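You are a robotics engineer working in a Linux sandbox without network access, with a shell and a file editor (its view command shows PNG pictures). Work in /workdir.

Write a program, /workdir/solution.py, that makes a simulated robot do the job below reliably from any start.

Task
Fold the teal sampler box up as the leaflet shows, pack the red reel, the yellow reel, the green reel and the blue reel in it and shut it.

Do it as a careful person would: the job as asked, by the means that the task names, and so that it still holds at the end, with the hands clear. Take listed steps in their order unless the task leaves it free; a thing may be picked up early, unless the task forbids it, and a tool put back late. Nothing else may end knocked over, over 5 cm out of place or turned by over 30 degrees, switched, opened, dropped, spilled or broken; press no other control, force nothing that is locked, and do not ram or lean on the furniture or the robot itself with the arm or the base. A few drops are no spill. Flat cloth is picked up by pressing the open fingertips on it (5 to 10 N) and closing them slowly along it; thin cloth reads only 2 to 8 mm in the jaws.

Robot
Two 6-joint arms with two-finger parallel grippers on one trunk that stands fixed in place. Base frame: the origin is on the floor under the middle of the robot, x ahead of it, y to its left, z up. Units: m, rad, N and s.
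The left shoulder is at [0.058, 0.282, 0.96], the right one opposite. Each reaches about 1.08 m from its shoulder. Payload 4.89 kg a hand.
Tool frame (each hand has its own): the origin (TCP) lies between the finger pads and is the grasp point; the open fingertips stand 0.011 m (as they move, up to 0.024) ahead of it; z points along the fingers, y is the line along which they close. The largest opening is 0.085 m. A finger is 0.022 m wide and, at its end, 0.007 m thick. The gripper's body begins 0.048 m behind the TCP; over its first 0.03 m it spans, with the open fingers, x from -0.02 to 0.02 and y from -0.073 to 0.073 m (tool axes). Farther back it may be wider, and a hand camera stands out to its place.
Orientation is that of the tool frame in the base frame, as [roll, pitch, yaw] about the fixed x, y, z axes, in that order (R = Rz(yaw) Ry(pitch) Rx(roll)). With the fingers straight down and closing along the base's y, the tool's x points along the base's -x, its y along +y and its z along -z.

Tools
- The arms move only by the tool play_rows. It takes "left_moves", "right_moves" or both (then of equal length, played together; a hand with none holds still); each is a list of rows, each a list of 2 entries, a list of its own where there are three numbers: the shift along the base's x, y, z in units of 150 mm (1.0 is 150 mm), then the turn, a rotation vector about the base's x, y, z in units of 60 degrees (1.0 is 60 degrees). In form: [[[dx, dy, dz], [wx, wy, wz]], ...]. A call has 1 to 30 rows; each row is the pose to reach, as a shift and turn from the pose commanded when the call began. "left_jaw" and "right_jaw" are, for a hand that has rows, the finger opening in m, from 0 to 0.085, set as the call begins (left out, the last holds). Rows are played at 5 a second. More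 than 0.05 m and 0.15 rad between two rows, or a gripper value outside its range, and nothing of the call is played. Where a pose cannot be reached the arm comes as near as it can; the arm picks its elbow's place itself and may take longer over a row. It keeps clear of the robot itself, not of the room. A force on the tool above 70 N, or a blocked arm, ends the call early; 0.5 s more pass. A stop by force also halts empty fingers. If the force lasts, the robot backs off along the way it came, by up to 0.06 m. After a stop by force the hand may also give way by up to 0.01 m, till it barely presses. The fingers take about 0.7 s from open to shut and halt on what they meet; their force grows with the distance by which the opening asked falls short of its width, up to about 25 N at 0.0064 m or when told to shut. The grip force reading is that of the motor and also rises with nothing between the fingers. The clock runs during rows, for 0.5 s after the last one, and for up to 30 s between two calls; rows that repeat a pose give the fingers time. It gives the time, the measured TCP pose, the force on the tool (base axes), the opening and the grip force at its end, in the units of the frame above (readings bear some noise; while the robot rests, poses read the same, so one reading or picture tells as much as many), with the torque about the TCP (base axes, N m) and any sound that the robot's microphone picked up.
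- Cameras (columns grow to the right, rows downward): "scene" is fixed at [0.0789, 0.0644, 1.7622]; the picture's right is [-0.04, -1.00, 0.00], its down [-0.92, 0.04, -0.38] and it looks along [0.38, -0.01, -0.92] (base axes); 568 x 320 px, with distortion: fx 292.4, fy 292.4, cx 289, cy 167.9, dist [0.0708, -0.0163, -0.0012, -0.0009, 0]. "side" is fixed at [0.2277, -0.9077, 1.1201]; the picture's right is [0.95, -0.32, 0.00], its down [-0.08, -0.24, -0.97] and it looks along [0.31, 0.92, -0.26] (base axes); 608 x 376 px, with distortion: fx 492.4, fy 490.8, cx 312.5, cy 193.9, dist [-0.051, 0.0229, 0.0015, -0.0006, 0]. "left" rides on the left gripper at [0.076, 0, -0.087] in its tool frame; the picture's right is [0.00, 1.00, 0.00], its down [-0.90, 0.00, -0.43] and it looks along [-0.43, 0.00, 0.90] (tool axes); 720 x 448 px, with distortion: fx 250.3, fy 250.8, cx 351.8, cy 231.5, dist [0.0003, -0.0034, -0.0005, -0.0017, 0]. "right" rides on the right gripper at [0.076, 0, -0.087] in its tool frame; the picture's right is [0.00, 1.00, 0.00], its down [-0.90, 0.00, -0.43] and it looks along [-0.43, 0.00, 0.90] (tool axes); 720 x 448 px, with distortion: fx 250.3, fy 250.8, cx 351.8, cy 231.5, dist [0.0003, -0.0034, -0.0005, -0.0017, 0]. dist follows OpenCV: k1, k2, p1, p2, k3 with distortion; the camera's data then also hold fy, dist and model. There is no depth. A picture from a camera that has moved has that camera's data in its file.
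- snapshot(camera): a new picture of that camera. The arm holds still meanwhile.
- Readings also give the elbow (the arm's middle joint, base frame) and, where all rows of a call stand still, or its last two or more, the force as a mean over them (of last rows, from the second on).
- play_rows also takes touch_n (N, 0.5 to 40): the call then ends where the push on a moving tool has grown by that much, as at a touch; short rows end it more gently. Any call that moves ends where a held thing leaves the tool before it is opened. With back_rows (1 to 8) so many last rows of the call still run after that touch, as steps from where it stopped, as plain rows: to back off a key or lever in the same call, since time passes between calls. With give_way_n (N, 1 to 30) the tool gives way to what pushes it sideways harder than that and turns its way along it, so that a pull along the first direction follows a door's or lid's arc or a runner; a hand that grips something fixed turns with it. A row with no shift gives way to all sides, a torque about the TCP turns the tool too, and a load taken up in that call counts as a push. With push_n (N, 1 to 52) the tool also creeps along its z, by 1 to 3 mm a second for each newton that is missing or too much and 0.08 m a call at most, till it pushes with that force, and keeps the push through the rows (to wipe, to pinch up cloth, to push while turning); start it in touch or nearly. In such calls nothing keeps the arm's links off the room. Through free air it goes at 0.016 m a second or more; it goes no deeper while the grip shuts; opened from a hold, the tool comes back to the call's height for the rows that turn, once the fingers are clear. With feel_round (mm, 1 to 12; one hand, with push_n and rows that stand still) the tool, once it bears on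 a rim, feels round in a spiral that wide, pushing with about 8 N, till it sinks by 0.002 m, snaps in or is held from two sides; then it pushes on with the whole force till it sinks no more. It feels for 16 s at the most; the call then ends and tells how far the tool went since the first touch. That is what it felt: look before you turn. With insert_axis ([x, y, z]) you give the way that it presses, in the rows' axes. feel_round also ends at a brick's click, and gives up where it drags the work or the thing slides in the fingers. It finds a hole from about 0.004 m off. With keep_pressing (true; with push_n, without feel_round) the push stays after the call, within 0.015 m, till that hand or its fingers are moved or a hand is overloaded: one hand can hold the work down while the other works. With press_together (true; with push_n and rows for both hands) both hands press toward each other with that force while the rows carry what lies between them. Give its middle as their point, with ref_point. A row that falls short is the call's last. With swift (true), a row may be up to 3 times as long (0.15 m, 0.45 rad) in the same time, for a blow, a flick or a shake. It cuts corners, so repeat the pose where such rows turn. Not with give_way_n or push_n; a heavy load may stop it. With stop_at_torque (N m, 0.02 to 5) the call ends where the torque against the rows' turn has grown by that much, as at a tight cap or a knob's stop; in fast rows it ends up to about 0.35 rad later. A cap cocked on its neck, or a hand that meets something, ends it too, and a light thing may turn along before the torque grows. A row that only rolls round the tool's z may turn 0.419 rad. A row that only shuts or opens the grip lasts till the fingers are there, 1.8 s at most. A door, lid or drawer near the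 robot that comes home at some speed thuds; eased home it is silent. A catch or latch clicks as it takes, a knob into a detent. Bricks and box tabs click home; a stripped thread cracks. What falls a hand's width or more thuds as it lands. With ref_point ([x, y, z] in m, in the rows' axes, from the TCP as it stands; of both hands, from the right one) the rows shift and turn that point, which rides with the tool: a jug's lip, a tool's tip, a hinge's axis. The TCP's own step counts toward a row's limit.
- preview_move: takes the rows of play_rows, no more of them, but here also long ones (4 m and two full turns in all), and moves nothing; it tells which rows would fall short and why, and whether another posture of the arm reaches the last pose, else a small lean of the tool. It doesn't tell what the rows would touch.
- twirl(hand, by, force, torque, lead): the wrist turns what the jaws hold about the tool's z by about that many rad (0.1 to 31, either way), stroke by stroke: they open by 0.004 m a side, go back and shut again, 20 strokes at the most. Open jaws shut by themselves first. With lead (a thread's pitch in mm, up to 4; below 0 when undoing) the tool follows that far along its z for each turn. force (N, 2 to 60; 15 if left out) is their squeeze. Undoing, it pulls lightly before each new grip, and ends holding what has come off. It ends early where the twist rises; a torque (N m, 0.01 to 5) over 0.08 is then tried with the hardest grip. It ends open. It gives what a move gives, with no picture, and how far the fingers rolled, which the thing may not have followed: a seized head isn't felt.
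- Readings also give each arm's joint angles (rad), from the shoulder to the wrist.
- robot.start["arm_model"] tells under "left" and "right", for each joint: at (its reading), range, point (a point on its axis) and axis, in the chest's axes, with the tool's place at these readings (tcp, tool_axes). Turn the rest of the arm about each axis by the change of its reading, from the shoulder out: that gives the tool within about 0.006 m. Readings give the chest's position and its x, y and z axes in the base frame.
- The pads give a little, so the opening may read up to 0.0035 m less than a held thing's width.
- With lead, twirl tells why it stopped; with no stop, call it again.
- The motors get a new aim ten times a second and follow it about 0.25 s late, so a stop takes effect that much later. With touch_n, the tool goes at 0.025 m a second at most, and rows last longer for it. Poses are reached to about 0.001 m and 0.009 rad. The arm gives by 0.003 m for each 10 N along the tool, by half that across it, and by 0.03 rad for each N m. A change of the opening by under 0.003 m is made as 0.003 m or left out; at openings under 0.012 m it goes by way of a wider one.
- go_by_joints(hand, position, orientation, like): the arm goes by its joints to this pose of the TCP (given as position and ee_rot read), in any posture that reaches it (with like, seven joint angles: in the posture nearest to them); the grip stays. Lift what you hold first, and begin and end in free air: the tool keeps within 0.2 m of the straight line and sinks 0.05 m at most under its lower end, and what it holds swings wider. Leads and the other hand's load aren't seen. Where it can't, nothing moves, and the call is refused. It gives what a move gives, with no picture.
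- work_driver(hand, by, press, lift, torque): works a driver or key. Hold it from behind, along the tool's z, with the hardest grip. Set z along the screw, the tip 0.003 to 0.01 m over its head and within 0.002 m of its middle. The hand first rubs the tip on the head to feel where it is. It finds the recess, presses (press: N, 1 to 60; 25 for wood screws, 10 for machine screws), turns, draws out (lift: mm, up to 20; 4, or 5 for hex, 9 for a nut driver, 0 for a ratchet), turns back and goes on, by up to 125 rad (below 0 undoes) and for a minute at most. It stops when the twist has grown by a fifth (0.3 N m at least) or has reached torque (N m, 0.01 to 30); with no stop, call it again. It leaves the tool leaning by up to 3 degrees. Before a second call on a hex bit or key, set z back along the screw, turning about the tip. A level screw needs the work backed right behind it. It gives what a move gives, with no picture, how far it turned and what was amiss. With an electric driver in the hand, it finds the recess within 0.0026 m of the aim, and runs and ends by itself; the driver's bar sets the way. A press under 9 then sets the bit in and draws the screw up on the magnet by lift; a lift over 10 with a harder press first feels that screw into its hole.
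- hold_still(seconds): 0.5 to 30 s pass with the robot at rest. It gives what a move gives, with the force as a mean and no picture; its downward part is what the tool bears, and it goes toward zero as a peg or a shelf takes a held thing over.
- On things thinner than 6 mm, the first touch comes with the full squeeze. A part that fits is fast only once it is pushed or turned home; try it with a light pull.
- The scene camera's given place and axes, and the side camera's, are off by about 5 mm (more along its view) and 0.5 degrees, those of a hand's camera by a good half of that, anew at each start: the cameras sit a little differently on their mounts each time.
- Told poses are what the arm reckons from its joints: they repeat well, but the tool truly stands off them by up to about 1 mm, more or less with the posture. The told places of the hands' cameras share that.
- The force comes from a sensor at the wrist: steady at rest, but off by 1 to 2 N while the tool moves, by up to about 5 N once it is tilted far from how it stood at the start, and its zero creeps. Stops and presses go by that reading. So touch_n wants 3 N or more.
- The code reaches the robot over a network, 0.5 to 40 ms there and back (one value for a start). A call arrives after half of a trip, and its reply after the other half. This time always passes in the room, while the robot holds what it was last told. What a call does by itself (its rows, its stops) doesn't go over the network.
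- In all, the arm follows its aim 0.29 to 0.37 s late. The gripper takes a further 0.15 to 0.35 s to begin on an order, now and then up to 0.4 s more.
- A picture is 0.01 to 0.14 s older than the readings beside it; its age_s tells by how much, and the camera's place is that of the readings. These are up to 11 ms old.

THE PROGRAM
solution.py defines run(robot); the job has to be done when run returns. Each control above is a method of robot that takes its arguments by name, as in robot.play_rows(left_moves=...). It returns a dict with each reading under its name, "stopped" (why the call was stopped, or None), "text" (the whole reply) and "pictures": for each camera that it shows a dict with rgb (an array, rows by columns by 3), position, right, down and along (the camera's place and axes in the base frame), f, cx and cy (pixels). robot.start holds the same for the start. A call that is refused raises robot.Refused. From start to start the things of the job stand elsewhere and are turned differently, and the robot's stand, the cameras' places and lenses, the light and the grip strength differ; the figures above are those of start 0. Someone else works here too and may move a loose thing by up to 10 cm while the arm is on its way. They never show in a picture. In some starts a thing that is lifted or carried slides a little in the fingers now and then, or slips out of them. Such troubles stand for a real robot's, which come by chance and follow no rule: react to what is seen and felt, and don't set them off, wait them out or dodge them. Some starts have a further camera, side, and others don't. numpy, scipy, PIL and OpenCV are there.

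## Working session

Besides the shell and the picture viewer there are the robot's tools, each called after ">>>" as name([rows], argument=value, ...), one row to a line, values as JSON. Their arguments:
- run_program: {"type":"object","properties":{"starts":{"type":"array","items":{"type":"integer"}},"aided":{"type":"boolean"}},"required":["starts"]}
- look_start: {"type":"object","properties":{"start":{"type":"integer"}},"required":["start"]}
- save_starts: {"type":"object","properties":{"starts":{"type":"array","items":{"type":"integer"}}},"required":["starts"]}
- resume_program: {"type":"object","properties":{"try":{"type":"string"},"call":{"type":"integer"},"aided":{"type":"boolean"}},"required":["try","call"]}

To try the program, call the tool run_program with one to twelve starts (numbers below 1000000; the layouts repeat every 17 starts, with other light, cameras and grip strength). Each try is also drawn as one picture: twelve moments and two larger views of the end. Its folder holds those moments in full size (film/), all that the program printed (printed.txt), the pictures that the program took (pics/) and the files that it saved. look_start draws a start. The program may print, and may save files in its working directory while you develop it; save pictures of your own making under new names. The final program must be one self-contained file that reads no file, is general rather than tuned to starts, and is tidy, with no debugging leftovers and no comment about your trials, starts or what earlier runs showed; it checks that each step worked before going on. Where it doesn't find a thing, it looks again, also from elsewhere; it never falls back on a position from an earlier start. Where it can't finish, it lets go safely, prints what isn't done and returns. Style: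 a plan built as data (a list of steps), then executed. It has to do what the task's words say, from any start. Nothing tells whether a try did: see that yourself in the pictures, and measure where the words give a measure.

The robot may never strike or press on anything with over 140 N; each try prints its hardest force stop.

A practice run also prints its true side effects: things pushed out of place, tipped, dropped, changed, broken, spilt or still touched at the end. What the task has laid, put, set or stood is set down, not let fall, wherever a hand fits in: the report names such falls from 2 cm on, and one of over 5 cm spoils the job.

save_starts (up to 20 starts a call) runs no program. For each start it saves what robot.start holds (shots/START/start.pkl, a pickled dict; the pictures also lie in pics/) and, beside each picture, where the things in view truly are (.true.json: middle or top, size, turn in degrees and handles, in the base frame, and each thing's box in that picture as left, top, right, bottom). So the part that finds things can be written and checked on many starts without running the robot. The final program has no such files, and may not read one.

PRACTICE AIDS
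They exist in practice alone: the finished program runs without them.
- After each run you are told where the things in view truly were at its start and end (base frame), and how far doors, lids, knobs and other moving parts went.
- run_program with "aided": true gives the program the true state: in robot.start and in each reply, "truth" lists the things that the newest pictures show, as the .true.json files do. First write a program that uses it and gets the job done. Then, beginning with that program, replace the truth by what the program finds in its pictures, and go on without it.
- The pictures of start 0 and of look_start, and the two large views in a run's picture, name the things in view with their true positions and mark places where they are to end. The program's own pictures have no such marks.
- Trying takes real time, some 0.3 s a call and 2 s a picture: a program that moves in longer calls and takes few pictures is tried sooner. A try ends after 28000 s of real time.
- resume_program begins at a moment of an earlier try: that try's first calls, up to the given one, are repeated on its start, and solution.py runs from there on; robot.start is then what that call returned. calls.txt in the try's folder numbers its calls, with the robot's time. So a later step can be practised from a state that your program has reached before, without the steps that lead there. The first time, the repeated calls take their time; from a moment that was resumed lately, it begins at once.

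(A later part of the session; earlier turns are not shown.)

```bash
cd /workdir && cat src/c_arms.py; sed -n 1,330p src/d_job.py
```

```text
# -------------------------------------------------------------------- moving

def tip_ahead(opening):
    """How far the fingertips stand ahead of the TCP; they swing on links."""
    link = 57.15
    return 24 - link + np.sqrt(link ** 2 - (opening / 2 - 5.3) ** 2)


def tool_turn(camera_way, lean):
    """Fingers down, the camera toward camera_way, the wrist leaning toward lean by its length."""
    x = unit(camera_way)
    upright = Rotation.from_matrix(np.stack([x, np.cross(-UP, x), -UP], 1))
    return Rotation.from_rotvec(np.cross(UP, np.radians(lean))) * upright


def hand_gap(points, tip, camera_way, opening):
    """How far the nearest of these points stays from an upright hand."""
    x, y, up = np.array([camera_way, np.cross(UP, camera_way), UP]) @ (points - tip).T
    span = np.interp(up, (0, 35, 70), (opening / 2 + 7, opening / 2 + 17, 72))
    back = np.interp(up, (35, 45, 95, 105), (11, 20, 20, 45))
    front = np.interp(up, (35, 45, 80, 90), (11, 20, 20, 100))
    return np.max([np.abs(y) - span, x - front, -x - back, -up], 0).min()


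class Arms:
    """Plays paths of the fingertips. A pose is (tip in the base frame, rotation)."""

    def __init__(self, robot):
        self.robot, self.reading = robot, robot.start
        self.jaw = {hand: min(self.opening(hand), 85) for hand in HANDS}
        self.aim = {hand: self.tcp(hand) for hand in HANDS}
        self.zero = dict.fromkeys(HANDS, 0)
        self.clicks = 0

    def tcp(self, hand):
        return (1000 * np.array(self.reading[hand + "_position"]),
                Rotation.from_euler("xyz", self.reading[hand + "_ee_rot"]))

    def pose(self, hand):
        place, turn = self.tcp(hand)
        return place + turn.apply(UP * tip_ahead(self.jaw[hand])), turn

    def opening(self, hand):
        return 1000 * self.reading[hand + "_opening"]

    def force(self, hand):
        reading = self.reading.get(hand + "_mean force", self.reading[hand + "_contact_force"])
        return np.array(reading) - self.zero[hand]

    def settle(self):
        """With both hands at rest in free air: zero the forces and drop any drift of the aims."""
        for hand in HANDS:
            self.zero[hand] += self.force(hand)
            (place, turn), (aim, facing) = self.tcp(hand), self.aim[hand]
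            if np.linalg.norm(place - aim) > 1.2 or (turn * facing.inv()).magnitude() > 0.012:
                self.aim[hand] = place, turn

    def note(self, reply):
        self.reading = reply
        self.clicks += sum(line.count("click") for line in reply["text"].splitlines() if line.startswith("heard"))

    def wait(self, seconds):
        self.note(self.robot.hold_still(seconds=seconds))

    def rows(self, paths, step):
        """TCP poses along the paths, a row apart, the hands passing their waypoints together."""
        ahead = {hand: UP * tip_ahead(self.jaw[hand]) for hand in paths}
        now = {hand: (self.aim[hand][0] + self.aim[hand][1].apply(ahead[hand]), self.aim[hand][1]) for hand in paths}
        rows = {hand: [] for hand in paths}
        for index in range(max(map(len, paths.values()))):
            goal = {hand: path[min(index, len(path) - 1)] for hand, path in paths.items()}
            shift = {hand: goal[hand][0] - now[hand][0] for hand in paths}
            turn = {hand: (goal[hand][1] * now[hand][1].inv()).as_rotvec() for hand in paths}
            count = 1 + int(max(max(np.linalg.norm(shift[hand]) / step, np.linalg.norm(turn[hand]) / 0.14)
                                for hand in paths))
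            for hand in paths:
                for share in np.arange(1, count + 1) / count:
                    rotation = Rotation.from_rotvec(turn[hand] * share) * now[hand][1]
                    rows[hand].append((now[hand][0] + shift[hand] * share - rotation.apply(ahead[hand]), rotation))
            now = goal
        return rows

    def move(self, paths, step=40, rest=0, jaws=None, **options):
        """Follow the paths at step mm a row. Gives the reason if the robot stopped early."""
        for hand, opening in (jaws or {}).items():
            self.jaw[hand] = opening
            options[hand + "_jaw"] = opening / 1000
        rows = {hand: way + way[-1:] * rest for hand, way in self.rows(paths, step).items()}
        while any(rows.values()):
            for hand, way in rows.items():
                origin, facing = self.aim[hand]
                options[hand + "_moves"] = [
                    [((place - origin) / 150).tolist(), ((turn * facing.inv()).as_rotvec() * 3 / np.pi).tolist()]
                    for place, turn in way[:30]]
            self.note(self.robot.play_rows(**options))
            if self.reading["stopped"]:
                self.aim = {hand: self.tcp(hand) for hand in HANDS}
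                return self.reading["stopped"]
            for hand, way in rows.items():
                self.aim[hand], rows[hand] = way[:30][-1], way[30:]
        return None


# ------------------------------------------------------------- the workplace

class Bench:
    """The robot at its table, with what it knows of the box, the reels and the room around them."""

    def __init__(self, robot):
        self.robot, self.arms = robot, Arms(robot)
        self.mounts = {hand: np.zeros(6) for hand in HANDS}
        self.box, self.borders, self.views = None, [], []
        self.reels, self.tops, self.packed = {}, [], {}
        self.latched = False

    def pose(self, hand, u, v, w, lean=(0, 0), camera=None):
        """A fingertip pose given in the box's axes; the camera points outward unless told otherwise."""
        axes = self.box.axes()[:2]
        return self.box.to_base((u, v, w)), tool_turn((camera or (SIGN[hand], 0)) @ axes, lean @ axes)

    def hold_down(self, hand, place, lean, force, toward=(0, 0)):
        """Press a leaning finger on the card. The arm gives, and strays forward as it does, so aim deep and short."""
        depth = force / 2.6
        tip, turn = self.pose(hand, *np.add(place, toward), CARD + 3 - depth, lean)
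        self.go({hand: [(tip - (0.2 * depth, 0, 0), turn)]}, step=4)

    def tip(self, hand):
        return self.box.from_base(self.arms.pose(hand)[0])

    def force(self, hand):
        return self.box.axes() @ self.arms.force(hand)

    def above(self, hand, w):
        """The hand's pose, raised to at least this height."""
        place, turn = self.arms.pose(hand)
        return place + UP * max(0, w - self.tip(hand)[2]), turn

    def go(self, paths, **options):
        """Follow the paths; raises Failed if something is in the way."""
        stopped = self.arms.move(paths, **options)
        if stopped:
            raise Failed(stopped)

    def touch(self, paths):
        """Follow the paths slowly till a hand meets something; tells whether one did."""
        return bool(self.arms.move(paths, step=5, touch_n=4))

    def grip(self, hand, opening, pose=None):
        """Open or shut the fingers, their tips staying in place; gives the opening reached."""
        self.arms.move({hand: [pose or self.arms.pose(hand)]}, jaws={hand: opening}, rest=4)
        return self.arms.opening(hand)

    def rise(self, w, hands=HANDS):
        for _ in range(3):
            if min(self.tip(hand)[2] for hand in hands) > w - 3:
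                return
            self.arms.move({hand: [self.above(hand, w)] for hand in hands}, step=25)

    def snapshots(self, *cameras):
        return [View(camera, self.robot.snapshot(camera=camera)["pictures"][camera], self.mounts,
                     self.arms.opening(camera) if camera in HANDS else 0) for camera in cameras]

    def hover(self, poses, height=70):
        """Lift the hands to this height, take them to the poses with shut fingers, and look from there."""
        self.go({hand: [self.above(hand, height), pose] for hand, pose in poses.items()},
                jaws=dict.fromkeys(poses, 0), rest=2)
        self.arms.settle()
        self.views = self.snapshots(*poses)
        return self.views

    def overview(self, middle, w, outward):
        """Look down on a place with both hands, their cameras outward or toward the robot."""
        return self.hover({hand: (np.array([middle[0], middle[1] - side * (85 if outward else 115), self.box.table + w]),
                                  tool_turn((0, -side, 0) if outward else (-1, 0, 0), (0, 0, 0)))
                           for hand, side in SIGN.items()}, w)

    def steady_panels(self):
        """The panels whose edges show, and whose place on the box is sure."""
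        def flat(name):
            return name is None or self.box.angles[name] == 0 and flat(PANELS[name].parent)

        names = [name for name in PANELS if flat(name) and name not in ("floor", "front wall", "wall top", "back wall")]
        return names + ["floor", "wall top"] * self.latched

    def locate(self, reaches):
        """Fit the box to the newest views; tells whether it is there."""
        before = self.box.pose
        across, along = fit_box(self.box, self.views, self.steady_panels(), reaches)
        if across < 22 or along < 15:
            self.box.pose = before
        return self.box.pose is not before

    def look(self, v=0):
        """Find the box and the reels by it from close above; if it isn't where it was, from farther off."""
        self.hover({hand: self.pose(hand, 85 * side, v, 125) for hand, side in SIGN.items()})
        others = [(0, 0), (-60, 60), (-60, -60)]
        found = self.locate((8, 3, 1))
        while not found and others:
            self.overview(self.box.to_base((0, 30, 0))[:2] + others.pop(0), 215, True)
            headings = self.box.pose[2] + np.arange(-45, 46, 3)
            before, self.box.pose = self.box.pose, search_box(self.views, [self.box.table], headings, self.box.angles)[1].pose
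            found = self.locate((24, 14, 8, 3, 1))
            if not found:
                self.box.pose = before
        if not found:
            raise Failed("the box isn't to be seen")
        self.spot_reels(self.views, self.box.to_base((0, 59, 0))[:2], 300)

    def spot_reels(self, views, middle, reach):
        """Note the reels that stand within reach of a place; gives the colours made out."""
        height = self.box.table + REEL_HEIGHT
        self.tops = find_reel_tops(views, height, middle - reach, middle + reach)
        best = {}
        for top in self.tops:
            share, colour = max((share, colour) for colour, share in thread_shares(views, top, height).items())
            if share > best.get(colour, 0.12):
                best[colour], self.reels[colour] = share, top
        return set(best)

    def intrusion(self, points, gap, margins):
        """By how much points come nearer than gap to a reel, or than the margins to the table's borders."""
        points = np.asarray(points)[..., :2]
        reels = [REEL_RADIUS + gap - np.linalg.norm(points - reel, axis=-1) for reel in [*self.reels.values(), *self.tops]]
        borders = [points @ way - distance + margin for (way, distance), margin in zip(self.borders, margins)]
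        return np.maximum(np.max(reels + borders, 0), 0)

    def outline(self):
        """Points along the rims of all panels as they stand now, in the base frame."""
        rims = [self.box.folded(name, at_height(np.linspace(a, b, 6), CARD))
                for name, panel in PANELS.items() for a, b in zip(panel.outline, np.roll(panel.outline, 1, 0))]
        return self.box.to_base(np.concatenate(rims))


def survey(bench, attempt):
    """Find the blank, the reels, the table's height and borders, and how the hands' cameras sit."""
    arms = bench.arms
    if attempt:
        poses = {hand: arms.pose(hand) for hand in HANDS}
        bench.go({hand: [(place + UP * 40, turn), (np.array([500, -SIGN[hand] * (350 + 60 * attempt), place[2] + 60]), turn)]
                  for hand, (place, turn) in poses.items()})
    scene = bench.snapshots("scene")
    score, box = search_box(scene, range(600, 901, 50))
    if score < 0.45:
        raise Failed("the flat blank isn't to be seen")
    bench.box = box
    views = bench.overview(box.to_base((0, 59, 0))[:2] + (10, 0), 275, False)
    bench.box = box = search_box(views + scene, box.table + np.arange(-75, 101, 25))[1]
    views = views + bench.overview(box.to_base((0, 59, 0))[:2] - (20, 0), 225, True)
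    bench.box = box = search_box(views, box.table + np.arange(-36, 49, 12))[1]
    if min(fit_box(box, views, bench.steady_panels(), (14, 8, 4, 2), mounts=True, table=True)) < 100:
        raise Failed("the pictures don't agree about the blank")

    aside = bench.pose("left", -130, 0, 125)
    bench.go({"left": [aside], "right": [bench.pose("right", 0, 0, 60), bench.pose("right", 0, 0, 18)]})
    touched = bench.touch({"right": [bench.pose("right", 0, 0, w) for w in np.arange(17, -12, -1.5)]})
    box.table += bench.tip("right")[2] - CARD
    if not touched:
        raise Failed("the blank isn't at the height where it was seen")
    fit_box(box, views, bench.steady_panels(), (6, 2, 1), mounts=True)
    bench.borders = [find_border(views, box, heading) for heading in (-90, 180, 0)]
    bench.spot_reels(views, box.to_base((0, 59, 0))[:2], 380)
    bench.look()


# ------------------------------------------------------------------- folding

Fold = namedtuple("Fold", "hand half spots lean overbend seconds rests")
Fold.__doc__ = """How a panel that lies flat is folded up.

The hand works with shut fingers, half as thick as given, at one of the spots; each is
a place on the crease and the place where the other hand, leaning as given, holds the
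card down. Card springs back, so the panel is held at the overbend angle for some
seconds, after which it has to rest within the given range.
"""

FOLDS = {
    "inner wall": Fold("right", 6, [((12, -123), (-42, 25))], (-20, 0), None, None, None),
    "flap": Fold("right", 5.5, [((u + 8, 250), (u - 5, 145)) for u in (0, -25, 25)], (-20, -12), 128, 0, (55, 74)),
    **{hand + " side": Fold(hand, 11, [((81.5 * side, v), (-25 * side, v)) for v in (0, -15, 15, -30, 30, -45, 45)],
                            (-15 * side, 0), 158, 6, (82, 96)) for hand, side in SIGN.items()},
    **{hand + " wing": Fold(hand, 11, [((77 * side, v), (-25 * side, v - 10)) for v in (196, 184, 208, 172, 220)],
                            (-15 * side, 0), 174, 2, (90, 104)) for hand, side in SIGN.items()},
}


def spot_costs(bench, name, shifts):
    """How cramped each of a fold's spots would be with the box shifted like this."""
    fold, panel, costs = FOLDS[name], PANELS[name], []
    for rank, (crease, holder) in enumerate(fold.spots):
        finger = bench.box.to_base((*(crease + panel.out * (panel.length + 4 + fold.half)), 0))[:2] + shifts
        holder = bench.box.to_base((*holder, 0))[:2] + shifts
        costs.append(bench.intrusion(finger, 22, (-100, 15, 38)) + bench.intrusion(holder, 0, (20, 20, 0)) + 0.3 * rank)
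    return np.array(costs)


def make_room(bench, attempt, names, v):
    """Slide the box to where these folds have the table under them and room for the fingers."""
    shifts = grid((-120, -120), (121, 121), 5).reshape(-1, 2)
    outline = bench.outline()[::2, None, :2]
    floor = bench.box.to_base(at_height(PANELS["floor"].outline, 0))[:, None, :2]
    cost = (sum(spot_costs(bench, name, shifts).min(0) for name in names)
            + bench.intrusion(outline + shifts, 6, (-100, -100, 10)).max(0)
            + bench.intrusion(outline + shifts / 2, 0, (-100, -100, 0)).max(0)
            + 0.5 * bench.intrusion(floor + shifts, 0, (0, 5, 0)).max(0))
    best = np.argmin(cost + 0.04 * np.linalg.norm(shifts, axis=1))
    if cost[len(cost) // 2] - cost[best] < 4:
        return
    goal = bench.box.pose[:2] + shifts[best]
    for _ in range(4):
        left = goal - bench.box.pose[:2]
        if np.linalg.norm(left) < 5:
            return
        left *= min(1, 80 / np.linalg.norm(left))
        start = np.array([-10, 0])
        end = start + bench.box.axes()[:2, :2] @ (left + 2.5 * unit(left))

        def finger(place, w):
            return bench.pose("right", *place, w, (15, 0))

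        bench.go({"left": [bench.pose("left", -190, 0, 125)], "right": [finger(start, 70), finger(start, 10)]})
        bench.go({"right": [finger(start, 4), finger(start, 1), finger(start, 1), finger(end, 1), finger(end, 1),
                            finger(end, 1), finger(end, 10)]}, step=8)
        bench.box.pose = bench.box.pose + (*left, 0)
        bench.look(v)
    raise Failed("the box doesn't slide")


class Stroke:
    """The poses of a fold's two hands at its roomiest spot, and the moves that all folds share."""

    def __init__(self, bench, name):
        self.bench, self.fold, self.panel = bench, FOLDS[name], PANELS[name]
        self.hand, self.other, self.length = self.fold.hand, OTHER[self.fold.hand], self.panel.length
        self.crease, self.held = self.fold.spots[np.argmin(spot_costs(bench, name, 0))]

    def at(self, out, w):
        """The finger with its near face this far out from the crease."""
        return self.bench.pose(self.hand, *(self.crease + self.panel.out * (out + self.fold.half)), w)

    def on(self, angle, radius, lower=0):
        """The finger with its corner on the underside of the panel, when that is folded by this angle."""
        c, s = cos_sin(angle)
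        return self.at(radius * c + CARD / 2 * s, CARD / 2 * (1 - c) + radius * s - lower)

    def holder(self, w):
        return self.bench.pose(self.other, *self.held, w, self.fold.lean)

    def push(self):
        return self.bench.force(self.hand)[:2] @ self.panel.out

    def set_down(self):
        """Set the finger on the table beside the panel's edge and hold the card down; gives the finger's height."""
        bench, out = self.bench, self.length + 4
        bench.go({self.hand: [self.at(out, 75), self.at(out, 40)], self.other: [self.holder(75), self.holder(40)]})
        bench.touch({self.hand: [self.at(out, w) for w in (5, 3, 2, 1, 0, -1, -2, -3)], self.other: [self.holder(11)]})
        w = bench.tip(self.hand)[2]
        if w > 2:
            raise Failed("something is under the fingers")
        bench.hold_down(self.other, self.held, self.fold.lean, 32, 1.5 * self.panel.out)
        return w

    def pry(self, w, push, top):
        """Press against the flat panel's edge and take it up to the top angle by friction, so that it stays ajar."""
        bench, radius = self.bench, self.length - push / 3
        for _ in range(3):
            bench.go({self.hand: [self.at(radius, w)]}, step=4, rest=2)
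            missing = push - self.push()
            radius -= np.clip(missing / 3, -2, 3)
            if missing < 5:
                break
        bench.go({self.hand: [self.on(angle, radius, 0.3 - w) for angle in (0, 0, *range(5, top + 1, 5))]})
        lifted = np.linalg.norm(bench.force(self.hand)) > 2.5
        bench.go({self.hand: [self.on(top - 15, self.length - 2), self.on(top - 35, self.length + 4),
                              self.at(self.length + 4, 14), self.at(self.length + 3, 2.5)]}, step=12)
        if not lifted:
            raise Failed("the card's edge slipped off the finger")


def measure(bench, name, low=0, high=130):
    """Read a panel's angle off the newest views."""
    angle = best_angles(bench.box, bench.views, [name], [{name: angle} for angle in range(low, high)])[name]
    bench.box.angles[name] = angle if angle > 2 else 0
    return angle


def fold_up(bench, attempt, name, v):
    """Crease a side, a wing or the flap so that it stands up by itself."""
    stroke, angle = Stroke(bench, name), bench.box.angles[name]
    fold, length = stroke.fold, stroke.length
    low, high = fold.rests
    w = stroke.set_down()
    if angle < 12:
        bench.box.angles[name] = 1
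        stroke.pry(w, 14 + 2 * attempt, 55)
    again = angle > 60
    overbend = min(fold.overbend + 4 * again, 175)
    path = [stroke.at(length - 5, 2.5), *(stroke.on(angle, length - 1, length / 3) for angle in (35, 50, 70)),
            *(stroke.on(angle, length - 9) for angle in np.linspace(90, overbend, 5))]
    bench.box.angles[name] = 90
    bench.go({fold.hand: path}, step=8)
    if fold.seconds + again:
        bench.arms.wait(fold.seconds + again * attempt)
    bench.go({fold.hand: [stroke.on(overbend - 20, length - 6), stroke.on(overbend - 50, length + 7)]}, step=12)
    bench.look(v)
    if not low <= measure(bench, name) <= high:
        raise Failed(f"it rests at {bench.box.angles[name]:.0f} degrees")


def fold_ears(bench, attempt, hand):
    """Crease the two ears of a side inward, then set that side upright again."""
    side, other, angles = SIGN[hand], OTHER[hand], bench.box.angles
    ears = {hand + " front ear": (-1, 158), hand + " back ear": (1, 166)}

    def finger(u, v, w):
        return bench.pose(hand, side * u, v, w)

    def holder(w):
        return bench.pose(other, -side * 38, 0, w, (-side * 20, 0))

    def behind(end, angle, w=8):
        c, s = cos_sin(angle)
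        return finger(82 - 38 * s + 1.5 * c + 11 * np.clip(3 * c, -1, 1),
                      end * (68.5 + 38 * c + 1.5 * s + 7 * np.clip(3 * s, -1, 1)), w)

    bench.go({hand: [finger(122, -100, 70)], other: [holder(70), holder(12)]})
    bench.hold_down(other, (-side * 38, 0), (-side * 20, 0), 22)
    for name, (end, overbend) in ears.items():
        if angles[name] < 70:
            bench.go({hand: [finger(122, end * 100, 65), finger(122, end * 100, 8)]}, step=30)
            overbend = min(overbend + 6 * attempt, 174)
            bench.go({hand: [behind(end, angle) for angle in np.linspace(0, overbend, 12)]}, step=14, rest=2)
```

```bash
cd /workdir && sed -n 331,800p src/d_job.py; cat w/mk.py w/dev.py w/h1.py w/log.sh w/show.py
```

```text
            bench.go({hand: [behind(end, overbend - 30), behind(end, overbend - 35, 65)]}, step=25)
    bench.go({hand: [finger(u, 0, w) for u, w in ((115, 65), (115, 34), (103, 34), (90.5, 34), (90.5, 34), (90.5, 34), (110, 36))]})
    bench.look()
    upright = measure(bench, hand + " side", 60, 110)
    turned = [measure(bench, name, -30) for name in ears]
    if not (84 <= upright <= 96 and 70 <= min(turned) and max(turned) <= 100):
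        raise Failed(f"the side rests at {upright:.0f} degrees, its ears at {turned[0]:.0f} and {turned[1]:.0f}")


def roll_front(bench, attempt):
    """Raise the front wall and roll its inner wall over the ears; the right finger ends on the floor behind it."""
    stroke, angles = Stroke(bench, "inner wall"), bench.box.angles
    if attempt:
        angles.update(best_angles(bench.box, bench.views, ["front wall", "inner wall"], [
            {"front wall": front, "wall top": bend / 3, "inner wall": bend / 1.5}
            for front in range(0, 76, 4) for bend in range(0, 121, 4)]))
    raised, slope = angles["front wall"], angles["front wall"] + angles["wall top"] + angles["inner wall"]
    w = stroke.set_down()
    angles["inner wall"] = 45
    if slope < 14:
        stroke.pry(w, 14 + 2 * attempt, 75)
    if slope < 72 or raised < 12:
        rising = [(-166, 3), (-162, 14), (-156, 27), (-147, 39), (-136, 50), (-119, 63), (-96, 76), (-68, 83), (-48, 77)]
    else:
        rising = [(-135, 4), (-116, 18), (-100, 30), (-84, 45), (-76, 57), (-55, 60)]

    def finger(v, w, lean=0):
        return bench.pose("right", 30, v, w, (min(lean, 10), lean))

    guard = {"touch_n": 25} if attempt else {}
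    bench.go({"right": [bench.pose("right", 12, v, w) for v, w in rising]
              + [finger(-36, 64), finger(-29, 50), finger(-30, 38, 5)]}, step=10, rest=2, **guard)
    if bench.force("right")[2] < 2:
        raise Failed("the front wall hasn't come up")
    bench.go({"right": [finger(-36, 29, 10), finger(-41, 20, 15), finger(-42, 10, 15), finger(-42, 6, 15),
                        finger(-42, 2, 15)]}, step=8)


def fold_front(bench, attempt):
    """Fold the double front wall, pinch it together and press on it till its tabs click into the floor."""
    arms = bench.arms
    clicks = arms.clicks + 2

    def finger(v, w, lean=0):
        return bench.pose("right", 30, v, w, (10, lean))

    def tongs(v, w):
        return bench.pose("left", -35, v, w, (-12, 0))

    roll_front(bench, attempt)
    bench.rise(70, ["left"])
    bench.go({"left": [tongs(-62, 70)] * 3 + [tongs(-62, 9)]}, jaws={"left": 40}, step=25)
    if not 6 < bench.grip("left", 0, tongs(-67.5, 7.5)) < 20:
        raise Failed("the double wall isn't between the fingers")
    v = bench.tip("left")[1]
    bench.go({"right": [finger(-35, 30, 15), finger(-40, 62), finger(v, 60)]}, step=20)
    bench.go({"right": [finger(v, 43)]}, step=4, rest=2)
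    for opening, w in ((9, 42), (12, 41), (4, 39), (11, 38)):
        if arms.clicks < clicks:
            arms.move({"left": [tongs(v, 7.5)], "right": [finger(v, w)]}, jaws={"left": opening}, rest=4)
    bench.grip("left", 30, tongs(v, 10))
    bench.rise(70)
    bench.latched = arms.clicks >= clicks
    if not bench.latched:
        raise Failed("the tabs didn't click home")
    bench.box.angles.update({"front wall": 89.4, "wall top": 80, "inner wall": 99})
    bench.look(100)


def on_lid(back, lid, along, inward):
    """(v, w) of a point along the lid and inward of it, with the back wall and the lid at these angles."""
    angles = {"back wall": back, "lid": lid}
    return Box(0, 0, 0, 0).folded("lid", np.array([0, PANELS["lid"].crease[1] + along, CARD / 2 + inward]), angles)[1:]


def raise_back(bench, attempt):
    """Take the lid by its right wing and swing it up, which creases the back wall."""
    camera = (0, -bench.box.facing)

    def tongs(angle, lean, off=0):
        c, s = cos_sin(lean)
        v, w = on_lid(angle, 0, 80, 24)
        return bench.pose("right", 77, v + (10 - off) * s, w - (10 - off) * c, (0, -lean), camera)

    def holder(w):
        return bench.pose("left", -15, 10, w, (-20, -10))

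    bench.go({"left": [holder(125), holder(70), holder(12)], "right": [tongs(0, 0, 110), tongs(0, 0, 55), tongs(0, 0)]},
             jaws={"right": 50}, step=25)
    bench.hold_down("left", (-15, 10), (-20, -10), 27)
    if not 1 < bench.grip("right", 0, tongs(0, 0)) < 7:
        raise Failed("the wing isn't between the fingers")
    bench.box.angles.update({"back wall": 34, "lid": 5})
    bench.go({"right": [tongs(angle, angle / 2) for angle in range(10, 91, 10)]}, step=25, rest=3)
    bench.go({"right": [tongs(angle, 45) for angle in (80, 70, 60)]}, step=25)
    held = bench.arms.opening("right") > 1
    bench.grip("right", 40, tongs(60, 45))
    for _ in range(2):
        if not bench.arms.move({"right": [tongs(60, 45, 65)]}):
            break
    bench.look(-30)
    if not held:
        raise Failed("the wing slipped out of the fingers")


# ------------------------------------------------------------------- packing

SLOTS = {"red": (33, -23), "yellow": (33, 29), "green": (-33, 29), "blue": (-33, -23)}
GRASP_HEIGHT, CARRY_HEIGHT, REEL_JAW = 12, 72, 58


def obstacles(bench, colour):
    """Points on what a hand has to keep off while it handles this reel."""
    table = bench.box.table
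    rim = REEL_RADIUS * np.stack(cos_sin(np.arange(0, 360, 20)), -1)
    others = {**bench.reels, **{name: bench.box.to_base((*place, 0))[:2] for name, place in bench.packed.items()}}
    points = [at_height(place + rim, table + REEL_HEIGHT + CARD) for name, place in others.items() if name != colour]
    way, distance = bench.borders[-1]
    line = np.arange(-500, 500, 15)[:, None] * way[::-1] * (1, -1)
    points += [at_height(line + way * (distance + 0.4 * w), table + w) for w in range(0, 200, 25)]
    return np.concatenate(points + [bench.outline()])


def roomiest_way(points, tips, headings):
    """Of these headings of the hand's camera, the first that keeps the hand well off the points at all the tips."""
    ways = [np.array([*cos_sin(heading), 0]) for heading in headings]
    gaps = [min(hand_gap(points, tip, way, REEL_JAW) for tip in tips) for way in ways]
    return ways[np.argmax(np.minimum(gaps, 10))]


def seek_reel(bench, colour):
    """Look for a reel from several places around where it was, and around the box."""
    middle = bench.box.to_base((0, 30, 0))[:2]
    near = bench.reels.pop(colour, middle + (0, 150))
    for place, outward in (((near + middle) / 2, True), (near - (40, 0), False), (middle + (0, 200), True), (middle, True)):
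        if colour in bench.spot_reels(bench.overview(place, 190, outward), place, 350):
            return bench.look(-30)
    raise Failed("the reel isn't to be seen")


def pack_reel(bench, attempt, colour):
    """Take a reel from above and stand it in its quarter of the box."""
    if colour not in bench.reels:
        seek_reel(bench, colour)
    box, arms, points = bench.box, bench.arms, obstacles(bench, colour)
    u, v, _ = box.from_base((*bench.reels[colour], 0))
    hand = "left" if u < 0 else "right"
    side, other = SIGN[hand], OTHER[hand]

    def over(place, w):
        return np.array([*place[:2], box.table + w])

    gate = box.to_base((side * max(abs(u), 150), np.clip(v, -30, 20), CARRY_HEIGHT))
    route = np.linspace(gate, over(bench.reels[colour], CARRY_HEIGHT), 5)
    headings = -side * np.roll([135, 45, 155, 115, 65, 180, 90], -attempt)
    taking = tool_turn(roomiest_way(points, [over(route[-1], GRASP_HEIGHT), *route], headings), (0, 0, 0))
    bench.go({hand: [(gate + UP * 20, taking), (route[-1], taking)], other: [bench.pose(other, -side * 190, -30, 125)]},
             jaws={hand: REEL_JAW}, rest=2)
    if colour not in bench.spot_reels(bench.snapshots(hand), bench.reels[colour], 40):
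        bench.go({hand: [(gate, taking)]})
        seek_reel(bench, colour)
        raise Failed("the reel has been moved")

    reel = bench.reels[colour]
    bench.go({hand: [(over(reel, REEL_HEIGHT + 8), taking)]})
    blocked = bench.touch({hand: [(over(reel, GRASP_HEIGHT), taking)]})
    held = not blocked and 36 < bench.grip(hand, 30, (over(reel, GRASP_HEIGHT), taking)) < 48
    if not held:
        bench.grip(hand, REEL_JAW)
    lost = arms.move({hand: [(over(reel, CARRY_HEIGHT), taking), (gate, taking)]}, step=25)
    if not held or lost or arms.opening(hand) < 36:
        raise Failed("the reel isn't in the fingers")

    slot = box.to_base((*SLOTS[colour], 0))
    toward_front = box.pose[2] + (180 if hand == "left" or box.facing > 0 else 0)
    way = roomiest_way(points, [over(slot, GRASP_HEIGHT + CARD)], toward_front + np.array([0, -12, 12, -24, 24]))
    setting = tool_turn(way, (0, 0, 0))
    if arms.move({hand: [(over(slot, CARRY_HEIGHT), setting)]}, step=25) or arms.opening(hand) < 36:
        raise Failed("the reel slipped out of the fingers")
    bench.touch({hand: [(over(slot, GRASP_HEIGHT + CARD + w), setting) for w in (6, 4, 2, 1, 0, -1, -2, -3, -4)]})
    bench.grip(hand, REEL_JAW - 4)
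    bench.rise(CARRY_HEIGHT + 10, [hand])
    tops = find_reel_tops(bench.snapshots(hand), box.table + CARD + REEL_HEIGHT, slot[:2] - 40, slot[:2] + 40)
    if not tops:
        raise Failed("the reel doesn't stand in the box")
    bench.packed[colour] = box.from_base((*tops[0], 0))[:2]


# ------------------------------------------------------------------ shutting

def check_reels(bench, attempt):
    """Make sure that all four reels stand in the box, clear of where the wings and the flap go."""
    bench.look(-30)


def shut_lid(bench, attempt):
    """Swing the lid down; a finger on the front wall holds the box and guides the flap in."""
    def guide(v, w):
        return bench.pose("left", -35, v, w, (-15, -18), (0, -1))

    def finger(v, w):
        return bench.pose("right", 35, v, w, (15, 5))

    def behind(back, lid):
        if back + lid <= 90:
            return finger(*on_lid(back, lid, 135, -CARD / 2) + (8, -27))
        return finger(*on_lid(back, lid, 100, -CARD / 2) + (8, 0))

    bench.go({"left": [guide(-71, 125), guide(-71, 80), guide(-71, 54)],
              "right": [bench.above("right", 210), finger(250, 210), finger(250, 85)]}, step=45)
    bench.go({"left": [guide(-71, 42)]}, step=3)
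    swing = [(40, 6), (50, 8), (60, 8), (70, 8), (82, 8), (90, 10), (90, 20), (90, 30), (90, 40), (90, 50)]
    bench.box.angles.update({"back wall": 55, "lid": 35})
    for stage in (swing, [(90, 57), (90, 65)], [(90, 70)], [(90, 75)], [(90, 80)]):
        bench.go({"right": [behind(*angles) for angles in stage]}, step=25 if stage is swing else 10)
        if np.linalg.norm(bench.force("right")) > 16:
            raise Failed("the lid catches on a wall")
    bench.go({"left": [guide(-72, 50), guide(-85, 55), guide(-100, 90)]}, step=15)
    bench.go({"right": [behind(90, 85), finger(-20, 49), finger(-20, 47)]}, step=5, rest=2)
    bench.go({"right": [finger(-20, 70)]}, step=10)
    angle, agreement = lid_angle(bench.box, bench.overview(bench.box.pose[:2] + (50, 0), 170, False))
    if agreement < 0.6 or not 88 < angle < 96:
        raise Failed("the lid doesn't stay shut")


# ------------------------------------------------------------------ the plan

Step = namedtuple("Step", "what action arguments tries", defaults=((), 3))

PLAN = [
    Step("find the blank", survey),
    Step("make room for the walls", make_room, (("left side", "right side", "inner wall"), 0)),
    Step("fold the right side up", fold_up, ("right side", 0)),
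    Step("fold the left side up", fold_up, ("left side", 0)),
    Step("fold the left ears in", fold_ears, ("left",)),
    Step("fold the right ears in", fold_ears, ("right",)),
    Step("fold the front wall up and lock it", fold_front),
    Step("make room for the lid", make_room, (("left wing", "right wing", "flap"), 100)),
    Step("crease the right wing", fold_up, ("right wing", 130)),
    Step("crease the left wing", fold_up, ("left wing", 130)),
    Step("crease the flap", fold_up, ("flap", 130)),
    Step("fold the back wall up", raise_back),
    *(Step(f"pack the {colour} reel", pack_reel, (colour,), 6) for colour in COLOURS),
    Step("check the reels", check_reels),
    Step("shut the lid", shut_lid),
]


def let_go(bench):
    """Set down or release whatever a hand holds, and lift both hands clear."""
    arms = bench.arms
    for hand in HANDS:
        opening = arms.opening(hand)
        if opening > arms.jaw[hand] + 1.5:
            if opening > 30:
                place, turn = arms.pose(hand)
                bench.touch({hand: [(place - UP * bench.tip(hand)[2], turn)]})
            bench.grip(hand, min(opening + 14, 85))
    if bench.box:
        bench.rise(CARRY_HEIGHT)


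def carry_out(bench, step):
    """Try a step till its checks pass; gives what was last amiss if they never do."""
    for attempt in range(step.tries):
        try:
            if attempt and bench.borders:
                bench.look(-30)
            return step.action(bench, attempt, *step.arguments)
        except (Failed, bench.robot.Refused) as trouble:
            amiss = str(trouble)
            print(f"{step.what}: {amiss}")
            let_go(bench)
    return amiss


def run(robot):
    bench = Bench(robot)
    for index, step in enumerate(PLAN):
        if carry_out(bench, step):
            print("Not done: " + "; ".join(rest.what for rest in PLAN[index:]) + ".")
            return
    print("The box is folded, packed and shut.")
# mk.py [final] [stop=N] [from=RUNDIR:INDEX] [hook=FILE]
import sys,glob,json
A=dict(a.split('=') for a in sys.argv[1:] if '=' in a)
s=''.join(open(f).read() for f in sorted(glob.glob('/workdir/src/*.py')))
if 'final' not in sys.argv:
    R=None
    if 'from' in A:
        d,i=A['from'].split(':'); d=glob.glob('/workdir/runs/'+d+'*')[0]
        R=[r for r in (json.loads(l[3:]) for l in open(d+'/printed.txt') if l.startswith('#S')) if r['index']==int(i)][0]; print(d.split('/')[-1],'call',R['call'])
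    s+=open('/workdir/w/dev.py').read().replace("'.\\n' * 1500","' ' * 4000")+'RESUME=%r\nSTOP=%s\n'%(R,A.get('stop'))
    if 'hook' in A: s+=open(A['hook']).read()
compile(s,'s','exec'); open('/workdir/solution.py','w').write(s); print(len(s.splitlines()),'lines')


# ======== dev hooks
import sys, json
np.set_printoptions(precision=1, suppress=True, linewidth=200)
class Spy:
    def __init__(s, robot, n):
        s.r, s.n, s.start, s.Refused, s.T, s.old, s.t = robot, n, robot.start, robot.Refused, {}, {}, 0
        s.take(robot.start)
    def take(s, r):
        t = r.get('truth') or []
        s.t = r.get('time_s', s.t)
        for x in (t['things'] if isinstance(t, dict) else t):
            n = x['name']
            if n == 'teal sampler box' or n.endswith('reel'): s.T['box' if 'box' in n else n[0].upper()] = tuple(round(c*1000) for c in x['centre']) + ((round(x['yaw']),) if 'box' in n else ()) + (x['tilt'],)
            elif n.startswith('teal') and 'now' in x: s.T[''.join(w[0] for w in n.split()[3:])] = x['now']
    def news(s):
        o = {k: v for k, v in sorted(s.T.items()) if np.max(np.abs(np.subtract(v, s.old.get(k, 0)))) > (1.1 if isinstance(v, tuple) else 0.9)}
        s.old.update(o); return ' '.join('%s=%s' % (k, str(v).replace(' ', '')) for k, v in o.items())
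    def __getattr__(s, name):
        def call(**k):
            r = getattr(s.r, name)(**k); s.n += 1; s.take(r); return r
        return call
def wrap(owner, name, say):
    f = owner[name] if isinstance(owner, dict) else getattr(owner, name)
    def g(*a, **k):
        r = f(*a, **k); say(r, *a, **k); return r
    owner.__setitem__(name, g) if isinstance(owner, dict) else setattr(owner, name, g)
def state(b):
    return dict(pose=b.box.pose.tolist(), table=b.box.table, angles=b.box.angles, mounts={h: m.tolist() for h, m in b.mounts.items()},
                borders=[(w.tolist(), d) for w, d in b.borders], reels={c: list(p) for c, p in b.reels.items()},
                packed={c: list(p) for c, p in b.packed.items()}, latched=bool(b.latched), jaw=b.arms.jaw)
def restore(b, S):
    b.box = Box(*S['pose'], S['table']); b.box.angles = dict(S['angles']); b.mounts.update({h: np.array(m) for h, m in S['mounts'].items()})
    b.borders = [(np.array(w), d) for w, d in S['borders']]; b.reels = {c: np.array(p) for c, p in S['reels'].items()}
    b.packed = {c: np.array(p) for c, p in S['packed'].items()}; b.latched = S['latched']; b.arms.jaw = dict(S['jaw'])
def run(robot):
    robot = Spy(robot, RESUME['call'] if RESUME else 0)
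    if RESUME: robot.start = robot.hold_still(seconds=0.5)
    b = Bench(robot); G = globals()
    def moved(r, arms, paths, **k):
        f = sys._getframe(2)
        while f.f_code.co_name in ('go', 'g'): f = f.f_back
        hd = [l for l in arms.reading['text'].splitlines() if l.startswith('heard') or 'short' in l]
        print(' ', robot.n, '%s:%d' % (f.f_code.co_name, f.f_lineno), *['%s%s F%s%s' % (h[0], b.tip(h), b.force(h), ' o%.1f' % arms.opening(h) if arms.opening(h) > 1 else '') for h in paths if b.box], robot.news(), (r or '')[:50], *[x[:150] for x in hd])
    wrap(Arms, 'move', moved)
    def fitted(r, box, views, names, *a, **k):
        T = robot.T.get('box'); e = (box.from_base(T[:3])[:2], '%.1f' % ((box.pose[2] - T[3] - 90 + 180) % 360 - 180)) if T else ()
        print('   fit', robot.n, *r, box.pose, '%.1f' % box.table, 'true at', *e)
    wrap(G, 'fit_box', fitted)
    wrap(G, 'best_angles', lambda r, box, v, name, c: (print('   angle', r, '%.2f' % SC.max()), print('#A', json.dumps([robot.n, name[0], robot.T, state(b)]))))
    wrap(G, 'lid_angle', lambda r, *a: print('   lid %.1f %.2f' % r, robot.news()))
    wrap(G, 'search_box', lambda r, *a: print('   search %.2f' % r[0], r[1].pose, r[1].table))
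    wrap(G, 'find_border', lambda r, *a: print('   border', r[0].round(2).tolist(), '%.0f' % r[1]))
    wrap(Bench, 'spot_reels', lambda r, *a: print('   reels', len(b.tops), *['%s%s' % (c[0], b.reels[c]) for c in r], robot.news()))
    if RESUME: restore(b, RESUME); b.arms.settle()
    for index, step in list(enumerate(PLAN))[RESUME['index'] if RESUME else 0:STOP]:
        print('==', index, step.what, 'call', robot.n, 't', robot.t)
        if b.box: print('#S', json.dumps(dict(state(b), index=index, call=robot.n)))
        if 'HOOK' in G: HOOK(b, index)
        if carry_out(b, step):
            print('.\n' * 1500 + 'FAILED', index, step.what, robot.t); return
    print('.\n' * 1500 + 'DONE', robot.t)
del PLAN[12:17]
def shut_lid(bench, attempt):
    def guide(v, w):
        return bench.pose("left", -35, v, w, (-15, -22), (0, -1))
    def finger(v, w):
        return bench.pose("right", 35, v, w, (15, 5))
    def behind(back, lid):
        if back + lid <= 90:
            return finger(*on_lid(back, lid, 135, -CARD / 2) + (8, -27))
        return finger(*on_lid(back, lid, 100, -CARD / 2) + (8, 0))
    bench.go({"left": [guide(-71, 125), guide(-71, 80), guide(-71, 54)],
              "right": [bench.above("right", 210), finger(250, 210), finger(250, 85)]}, step=45)
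    bench.go({"left": [guide(-71, 42)]}, step=3)
    swing = [(40, 6), (50, 8), (60, 8), (70, 8), (82, 8), (90, 10), (90, 20), (90, 30), (90, 40), (90, 48)]
    bench.go({"right": [behind(*a) for a in swing]}, step=25)
    for b in range(51, 82, 3):
        bench.go({"right": [behind(90, b)]})
        if b in (51, 60, 69): bench.snapshots("left", "side")
    bench.go({"left": [guide(-72, 50), guide(-85, 55), guide(-100, 90)]}, step=15)
    bench.go({"right": [behind(90, 85), finger(-20, 49), finger(-20, 47)]}, step=5, rest=2)
    bench.go({"right": [finger(-20, 70)]}, step=10)
    bench.go({"right": [finger(-20, 70)]}, rest=10)
    angle, agreement = lid_angle(bench.box, bench.overview(bench.box.pose[:2] + (50, 0), 170, False))
PLAN[12]=Step("shut", shut_lid)
def HOOK(b, index):
    if index == 10:
        make_room(b, 0, ('flap',), 130)
#!/bin/bash
# log.sh RUNPREFIX [from] [to]
awk -v a=${2:-0} -v b=${3:-99} '/^== /{k=$2} k>=a && k<=b && !/^#/' /workdir/runs/$1/printed.txt | sed -E 's/  +/ /g; s/\[ /[/g; s/ \]/]/g; s/\. / /g; s/\.\]/]/g; s/stopped in row//; s/: the force on the to.*//' | cut -c1-${W:-190}
import sys, glob, os, numpy as np, cv2
from PIL import Image
# show.py RUN [cols] [width] names...   (RUN: number or 'last'); names: substrings of picture files
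run=sys.argv[1]
d=sorted(glob.glob('runs/*'),key=lambda p:int(os.path.basename(p).split('_')[0]))[-1] if run=='last' else glob.glob('runs/%03d_*'%int(run))[0]
cols=int(sys.argv[2]); W=int(sys.argv[3]); names=sys.argv[4:]
fs=sorted(f for f in glob.glob(d+'/pics/*.png') if not os.path.basename(f).startswith('000'))
if names: fs=[f for n in names for f in sorted(glob.glob(d+'/pics/*.png')+glob.glob(d+'/*.png')+glob.glob(d+'/film/*.png')) if n in f[len(d):] and ('000_' in n or '/000_' not in f)]
ims=[]
for f in fs:
    im=np.array(Image.open(f).convert('RGB'))
    if 'side' in f and os.environ.get('CROP'):
        a=list(map(int,os.environ['CROP'].split(','))); im=im[a[1]:a[3],a[0]:a[2]]
    if f.endswith(('_left.png','_right.png')): im=im[::-1,::-1]
    im=cv2.resize(im,(W,int(W*448/720)),interpolation=cv2.INTER_CUBIC if W>im.shape[1] else cv2.INTER_AREA)
    im=(255*(im/255)**0.75).astype(np.uint8)
    cv2.putText(im,os.path.basename(f)[:-4],(4,16),0,0.55,(255,255,0),2); ims.append(im)
while len(ims)%cols: ims.append(np.zeros_like(ims[0]))
Image.fromarray(np.vstack([np.hstack(ims[i:i+cols]) for i in range(0,len(ims),cols)])).save('w/a.png'); print(d,len(fs))
```

```bash
cd /workdir && ls runs/ && ls runs/031_start0*/pics && W=220 bash w/log.sh '031_start0*' 10 13
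```

```text
002_start0
003_start0
004_start0
005_start0
006_start0
007_start0
008_start0
009_start0
010_start0
011_start0
012_start0
013_start0
014_start0
015_start0
016_start0
017_start0
018_start0
019_start0
020_start0
021_start0
022_start0
023_start0
024_start0
025_start0
026_start0
027_start0
028_start12
028_start13
028_start14
028_start2
028_start7
028_start9
029_start0
029_start13
029_start7
030_start0
031_start0
145_right.json
145_right.png
150_left.json
150_left.png
151_right.json
151_right.png
156_left.json
156_left.png
157_right.json
157_right.png
169_left.json
169_left.png
170_right.json
170_right.png
181_left.json
181_left.png
182_right.json
182_right.png
187_left.json
187_left.png
188_side.json
188_side.png
192_left.json
192_left.png
193_side.json
193_side.png
198_left.json
198_left.png
199_side.json
199_side.png
210_left.json
210_left.png
211_right.json
211_right.png
== 10 crease the flap call 116 t 228.0
 117 make_room:728 l[-189.7 -0.3 124.9] F[-0.9 -0.3 -0.1] r[-9.6 -0.8 9.8] F[-0.8 -0.2 0.9] B=(562,34,761,0) G=(459,56,761,0) R=(243,-2,761,0) Y=(314,57,761,0) box=(406,-137,747,-87,0) fw=89.5 iw=99.8 lbe=85.5 llw=95.2 l
 118 make_room:729 r[-10.9 -17.7 10] F[-0.4 -0.9 -0] box=(396,-136,747,-87,0) 
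 119 hover:573 l[-85 130.2 124.8] F[-0.3 -0.1 0.2] r[85.1 129.6 124.9] F[-0.3 -0.7 0.4] 
 fit 121 70 97 [397.9 -136 2.8] 744.8 true at [-0.1 -1.9] -0.2
 reels 4 g[460.6 53.9] y[315.9 54.8] r[243.5 -1.9] 
 122 make_room:728 l[-189.8 0.1 124.8] F[0.2 0.4 -0.3] r[-10.6 -0.3 10.1] F[0.2 0.2 -0.1] 
 123 make_room:729 r[-9 -7.9 9.7] F[-0.3 -0.3 0.2] box=(392,-137,747,-87,0) 
 124 hover:573 l[-84.8 130.5 124.9] F[0 0.1 -0.1] r[85.5 129.8 125.1] F[0.6 0.3 -0.3] 
 fit 126 70 97 [393.9 -136.8 2.8] 744.8 true at [0.1 -1.9] -0.2
 reels 4 g[460.5 53.9] y[315.8 54.9] r[243.6 -1.8] 
 127 set_down:762 r[-17.6 295.2 40.4] F[-0.3 -0.9 0] l[-29.7 145.1 40.2] F[-0.1 -0.8 -0.2] 
 128 touch:554 r[-17.1 295.4 0] F[-0.4 0.1 0.9] l[-29.6 145.1 11.3] F[0.6 -1.5 -0.2]  14 (right hand): the force on the t
 129 hold_down:533 l[-29.5 145 6.7] F[-2.9 -4.2 25.6] 
 130 pry:774 r[-16.6 289.7 1.7] F[-0.9 8.4 -0.2] lf=2.5 
 131 pry:774 r[-16.5 289.3 1.7] F[-0.7 10.6 0.2] 
 132 pry:779 r[-16.4 276.4 27.8] F[1.7 9 6.2] lf=49.3 
 133 pry:781 r[-16.7 294.6 3.6] F[0.4 2 1.8] lf=17.6 
 134 fold_up:808 r[-16.8 239.5 24.3] F[-1.1 3.1 0.3] lf=125.0 
 135 fold_up:811 r[-16.7 265.5 43.4] F[-0.1 -0.5 -0.2] lf=62.3 
 136 hover:573 l[-84.9 130.1 124.8] F[-0.3 -0.5 -0.1] r[85.6 129.4 124.6] F[0.4 -0.4 -0.1] 
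 fit 138 36 73 [394.6 -137.8 3] 744.8 true at [-0.9 -2.6] -0.0
 reels 4 g[460.5 54.2] y[315.9 55] r[243.6 -3.1] 
 angle {'flap': 67} 0.84
== 11 fold the back wall up call 138 t 265.3
 139 raise_back:927 l[-14.7 10.2 12] F[0.1 -0.7 0.1] r[77 196 15.8] F[-0.6 0.4 0.5] o50.4 
 140 hold_down:533 l[-15.1 9.2 6.8] F[-3.5 -2 23.8] 
 141 grip:558 r[76.3 196.2 15.9] F[-1.7 -0.8 0.2] o2.7 rlw=89.5 
 142 raise_back:933 r[77 54.7 125.4] F[1.6 3.7 10.8] o2.7 bw=84.0 l=7.0 lbe=89.0 rbe=89.0 
 143 raise_back:934 r[77.4 118.7 113.6] F[2.1 -2.3 -3.3] o3.2 bw=46.8 l=18.2 lbe=85.7 rbe=86.2 
 144 grip:558 r[77.4 119.7 115.2] F[1.5 1.6 -0.4] o39.9 bw=33.2 l=7.4 
 145 raise_back:938 r[76.9 75 161] F[1 2.3 0.2] o39.9 
 146 hover:573 l[-84.9 -30.1 124.4] F[0.1 0.5 -0.2] r[85.4 -30.3 124.6] F[-0.2 0.3 0.4] 
 fit 148 34 40 [392.7 -138.5 2.5] 744.8 true at [-1.6 -1.6] -0.5
 reels 4 g[460.1 53.8] y[315.1 54.8] b[563.1 32] r[244.7 -3.9] 
== 12 shut call 148 t 286.6
 149 shut_lid:1198 l[-34.8 -70.6 53.8] F[0.3 -1.3 -0.6] r[35.1 249.9 84.9] F[-1 -0.1 -0.1] 
 150 shut_lid:1200 l[-34.6 -70.5 49.4] F[-3 -1.2 15.7] 
 151 shut_lid:1202 r[35.5 5.8 114.8] F[-2 0.6 1] l=46.1 rbe=90.0 
 152 shut_lid:1204 r[35.3 2.8 111.2] F[-0.2 0.8 0.6] l=49.0 
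 155 shut_lid:1204 r[35.4 -0.8 106.5] F[-0.3 0.4 0.8] l=52.5 
 156 shut_lid:1204 r[35.1 -3.8 102.5] F[-0.6 0.5 0.8] l=55.5 
 157 shut_lid:1204 r[35.1 -5.7 99.1] F[0 3.4 4.1] l=57.5 
 160 shut_lid:1204 r[34.8 -6.6 97] F[-0.5 6 8.1] l=58.6 lf=58.1 
 161 shut_lid:1204 r[36 -7.7 93.6] F[0.5 10.1 10.3] box=(391,-139,746,-89,0) l=63.7 lf=49.2 
 162 shut_lid:1204 r[36.6 -9 89.3] F[3.5 10.9 12.5] box=(391,-140,746,-91,0) l=70.5 lf=37.1 rbe=89.0 
 165 shut_lid:1204 r[35.3 -15.2 80.1] F[0.1 0.2 1.3] box=(400,-146,747,-99,0) l=74.5 lf=24.2 
 166 shut_lid:1204 r[35.7 -16.1 75.2] F[1.1 1.2 4.5] box=(403,-146,748,-100,1) l=76.0 lf=22.8 
 167 shut_lid:1204 r[35.9 -17.4 70.7] F[1.2 1.1 3.8] box=(406,-145,752,-102,4) bw=90.4 l=78.7 lf=13.0 
 168 shut_lid:1204 r[36 -18.8 65] F[-1.4 1 3.1] l=82.3 lf=-2.9 rbe=90.0 
 169 shut_lid:1206 l[-35.3 -99.6 89.7] F[0.7 -1 -0.8] box=(405,-150,746,-103,0) l=81.2 lf=16.3 
 170 shut_lid:1207 r[35.7 -19.7 52.4] F[0.2 -3.8 17.1] l=89.0 lf=-13.7 llw=94.3 
 171 shut_lid:1208 r[35.6 -20.7 69.9] F[-1.1 0.3 -0.3] bw=88.9 l=79.8 lf=10.5 
 172 shut_lid:1209 r[35.6 -20.7 69.9] F[-1.3 0.1 -0.2] 
 173 hover:573 l[-112.8 55.2 170.2] F[0.2 -0.2 -0] r[117.2 44.7 169.5] F[-0.8 -0.3 0.2] box=(398,-150,746,-106,0) bw=51.3 l=49.5 lf=14.4 rbe=86.2 
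 lid 88.5 0.18 
 DONE 318.9
```

```bash
cd /workdir && CROP=180,90,460,300 python3 w/show.py 31 2 640 187 188 192 193 198 199
```

```text
runs/031_start0 6
```

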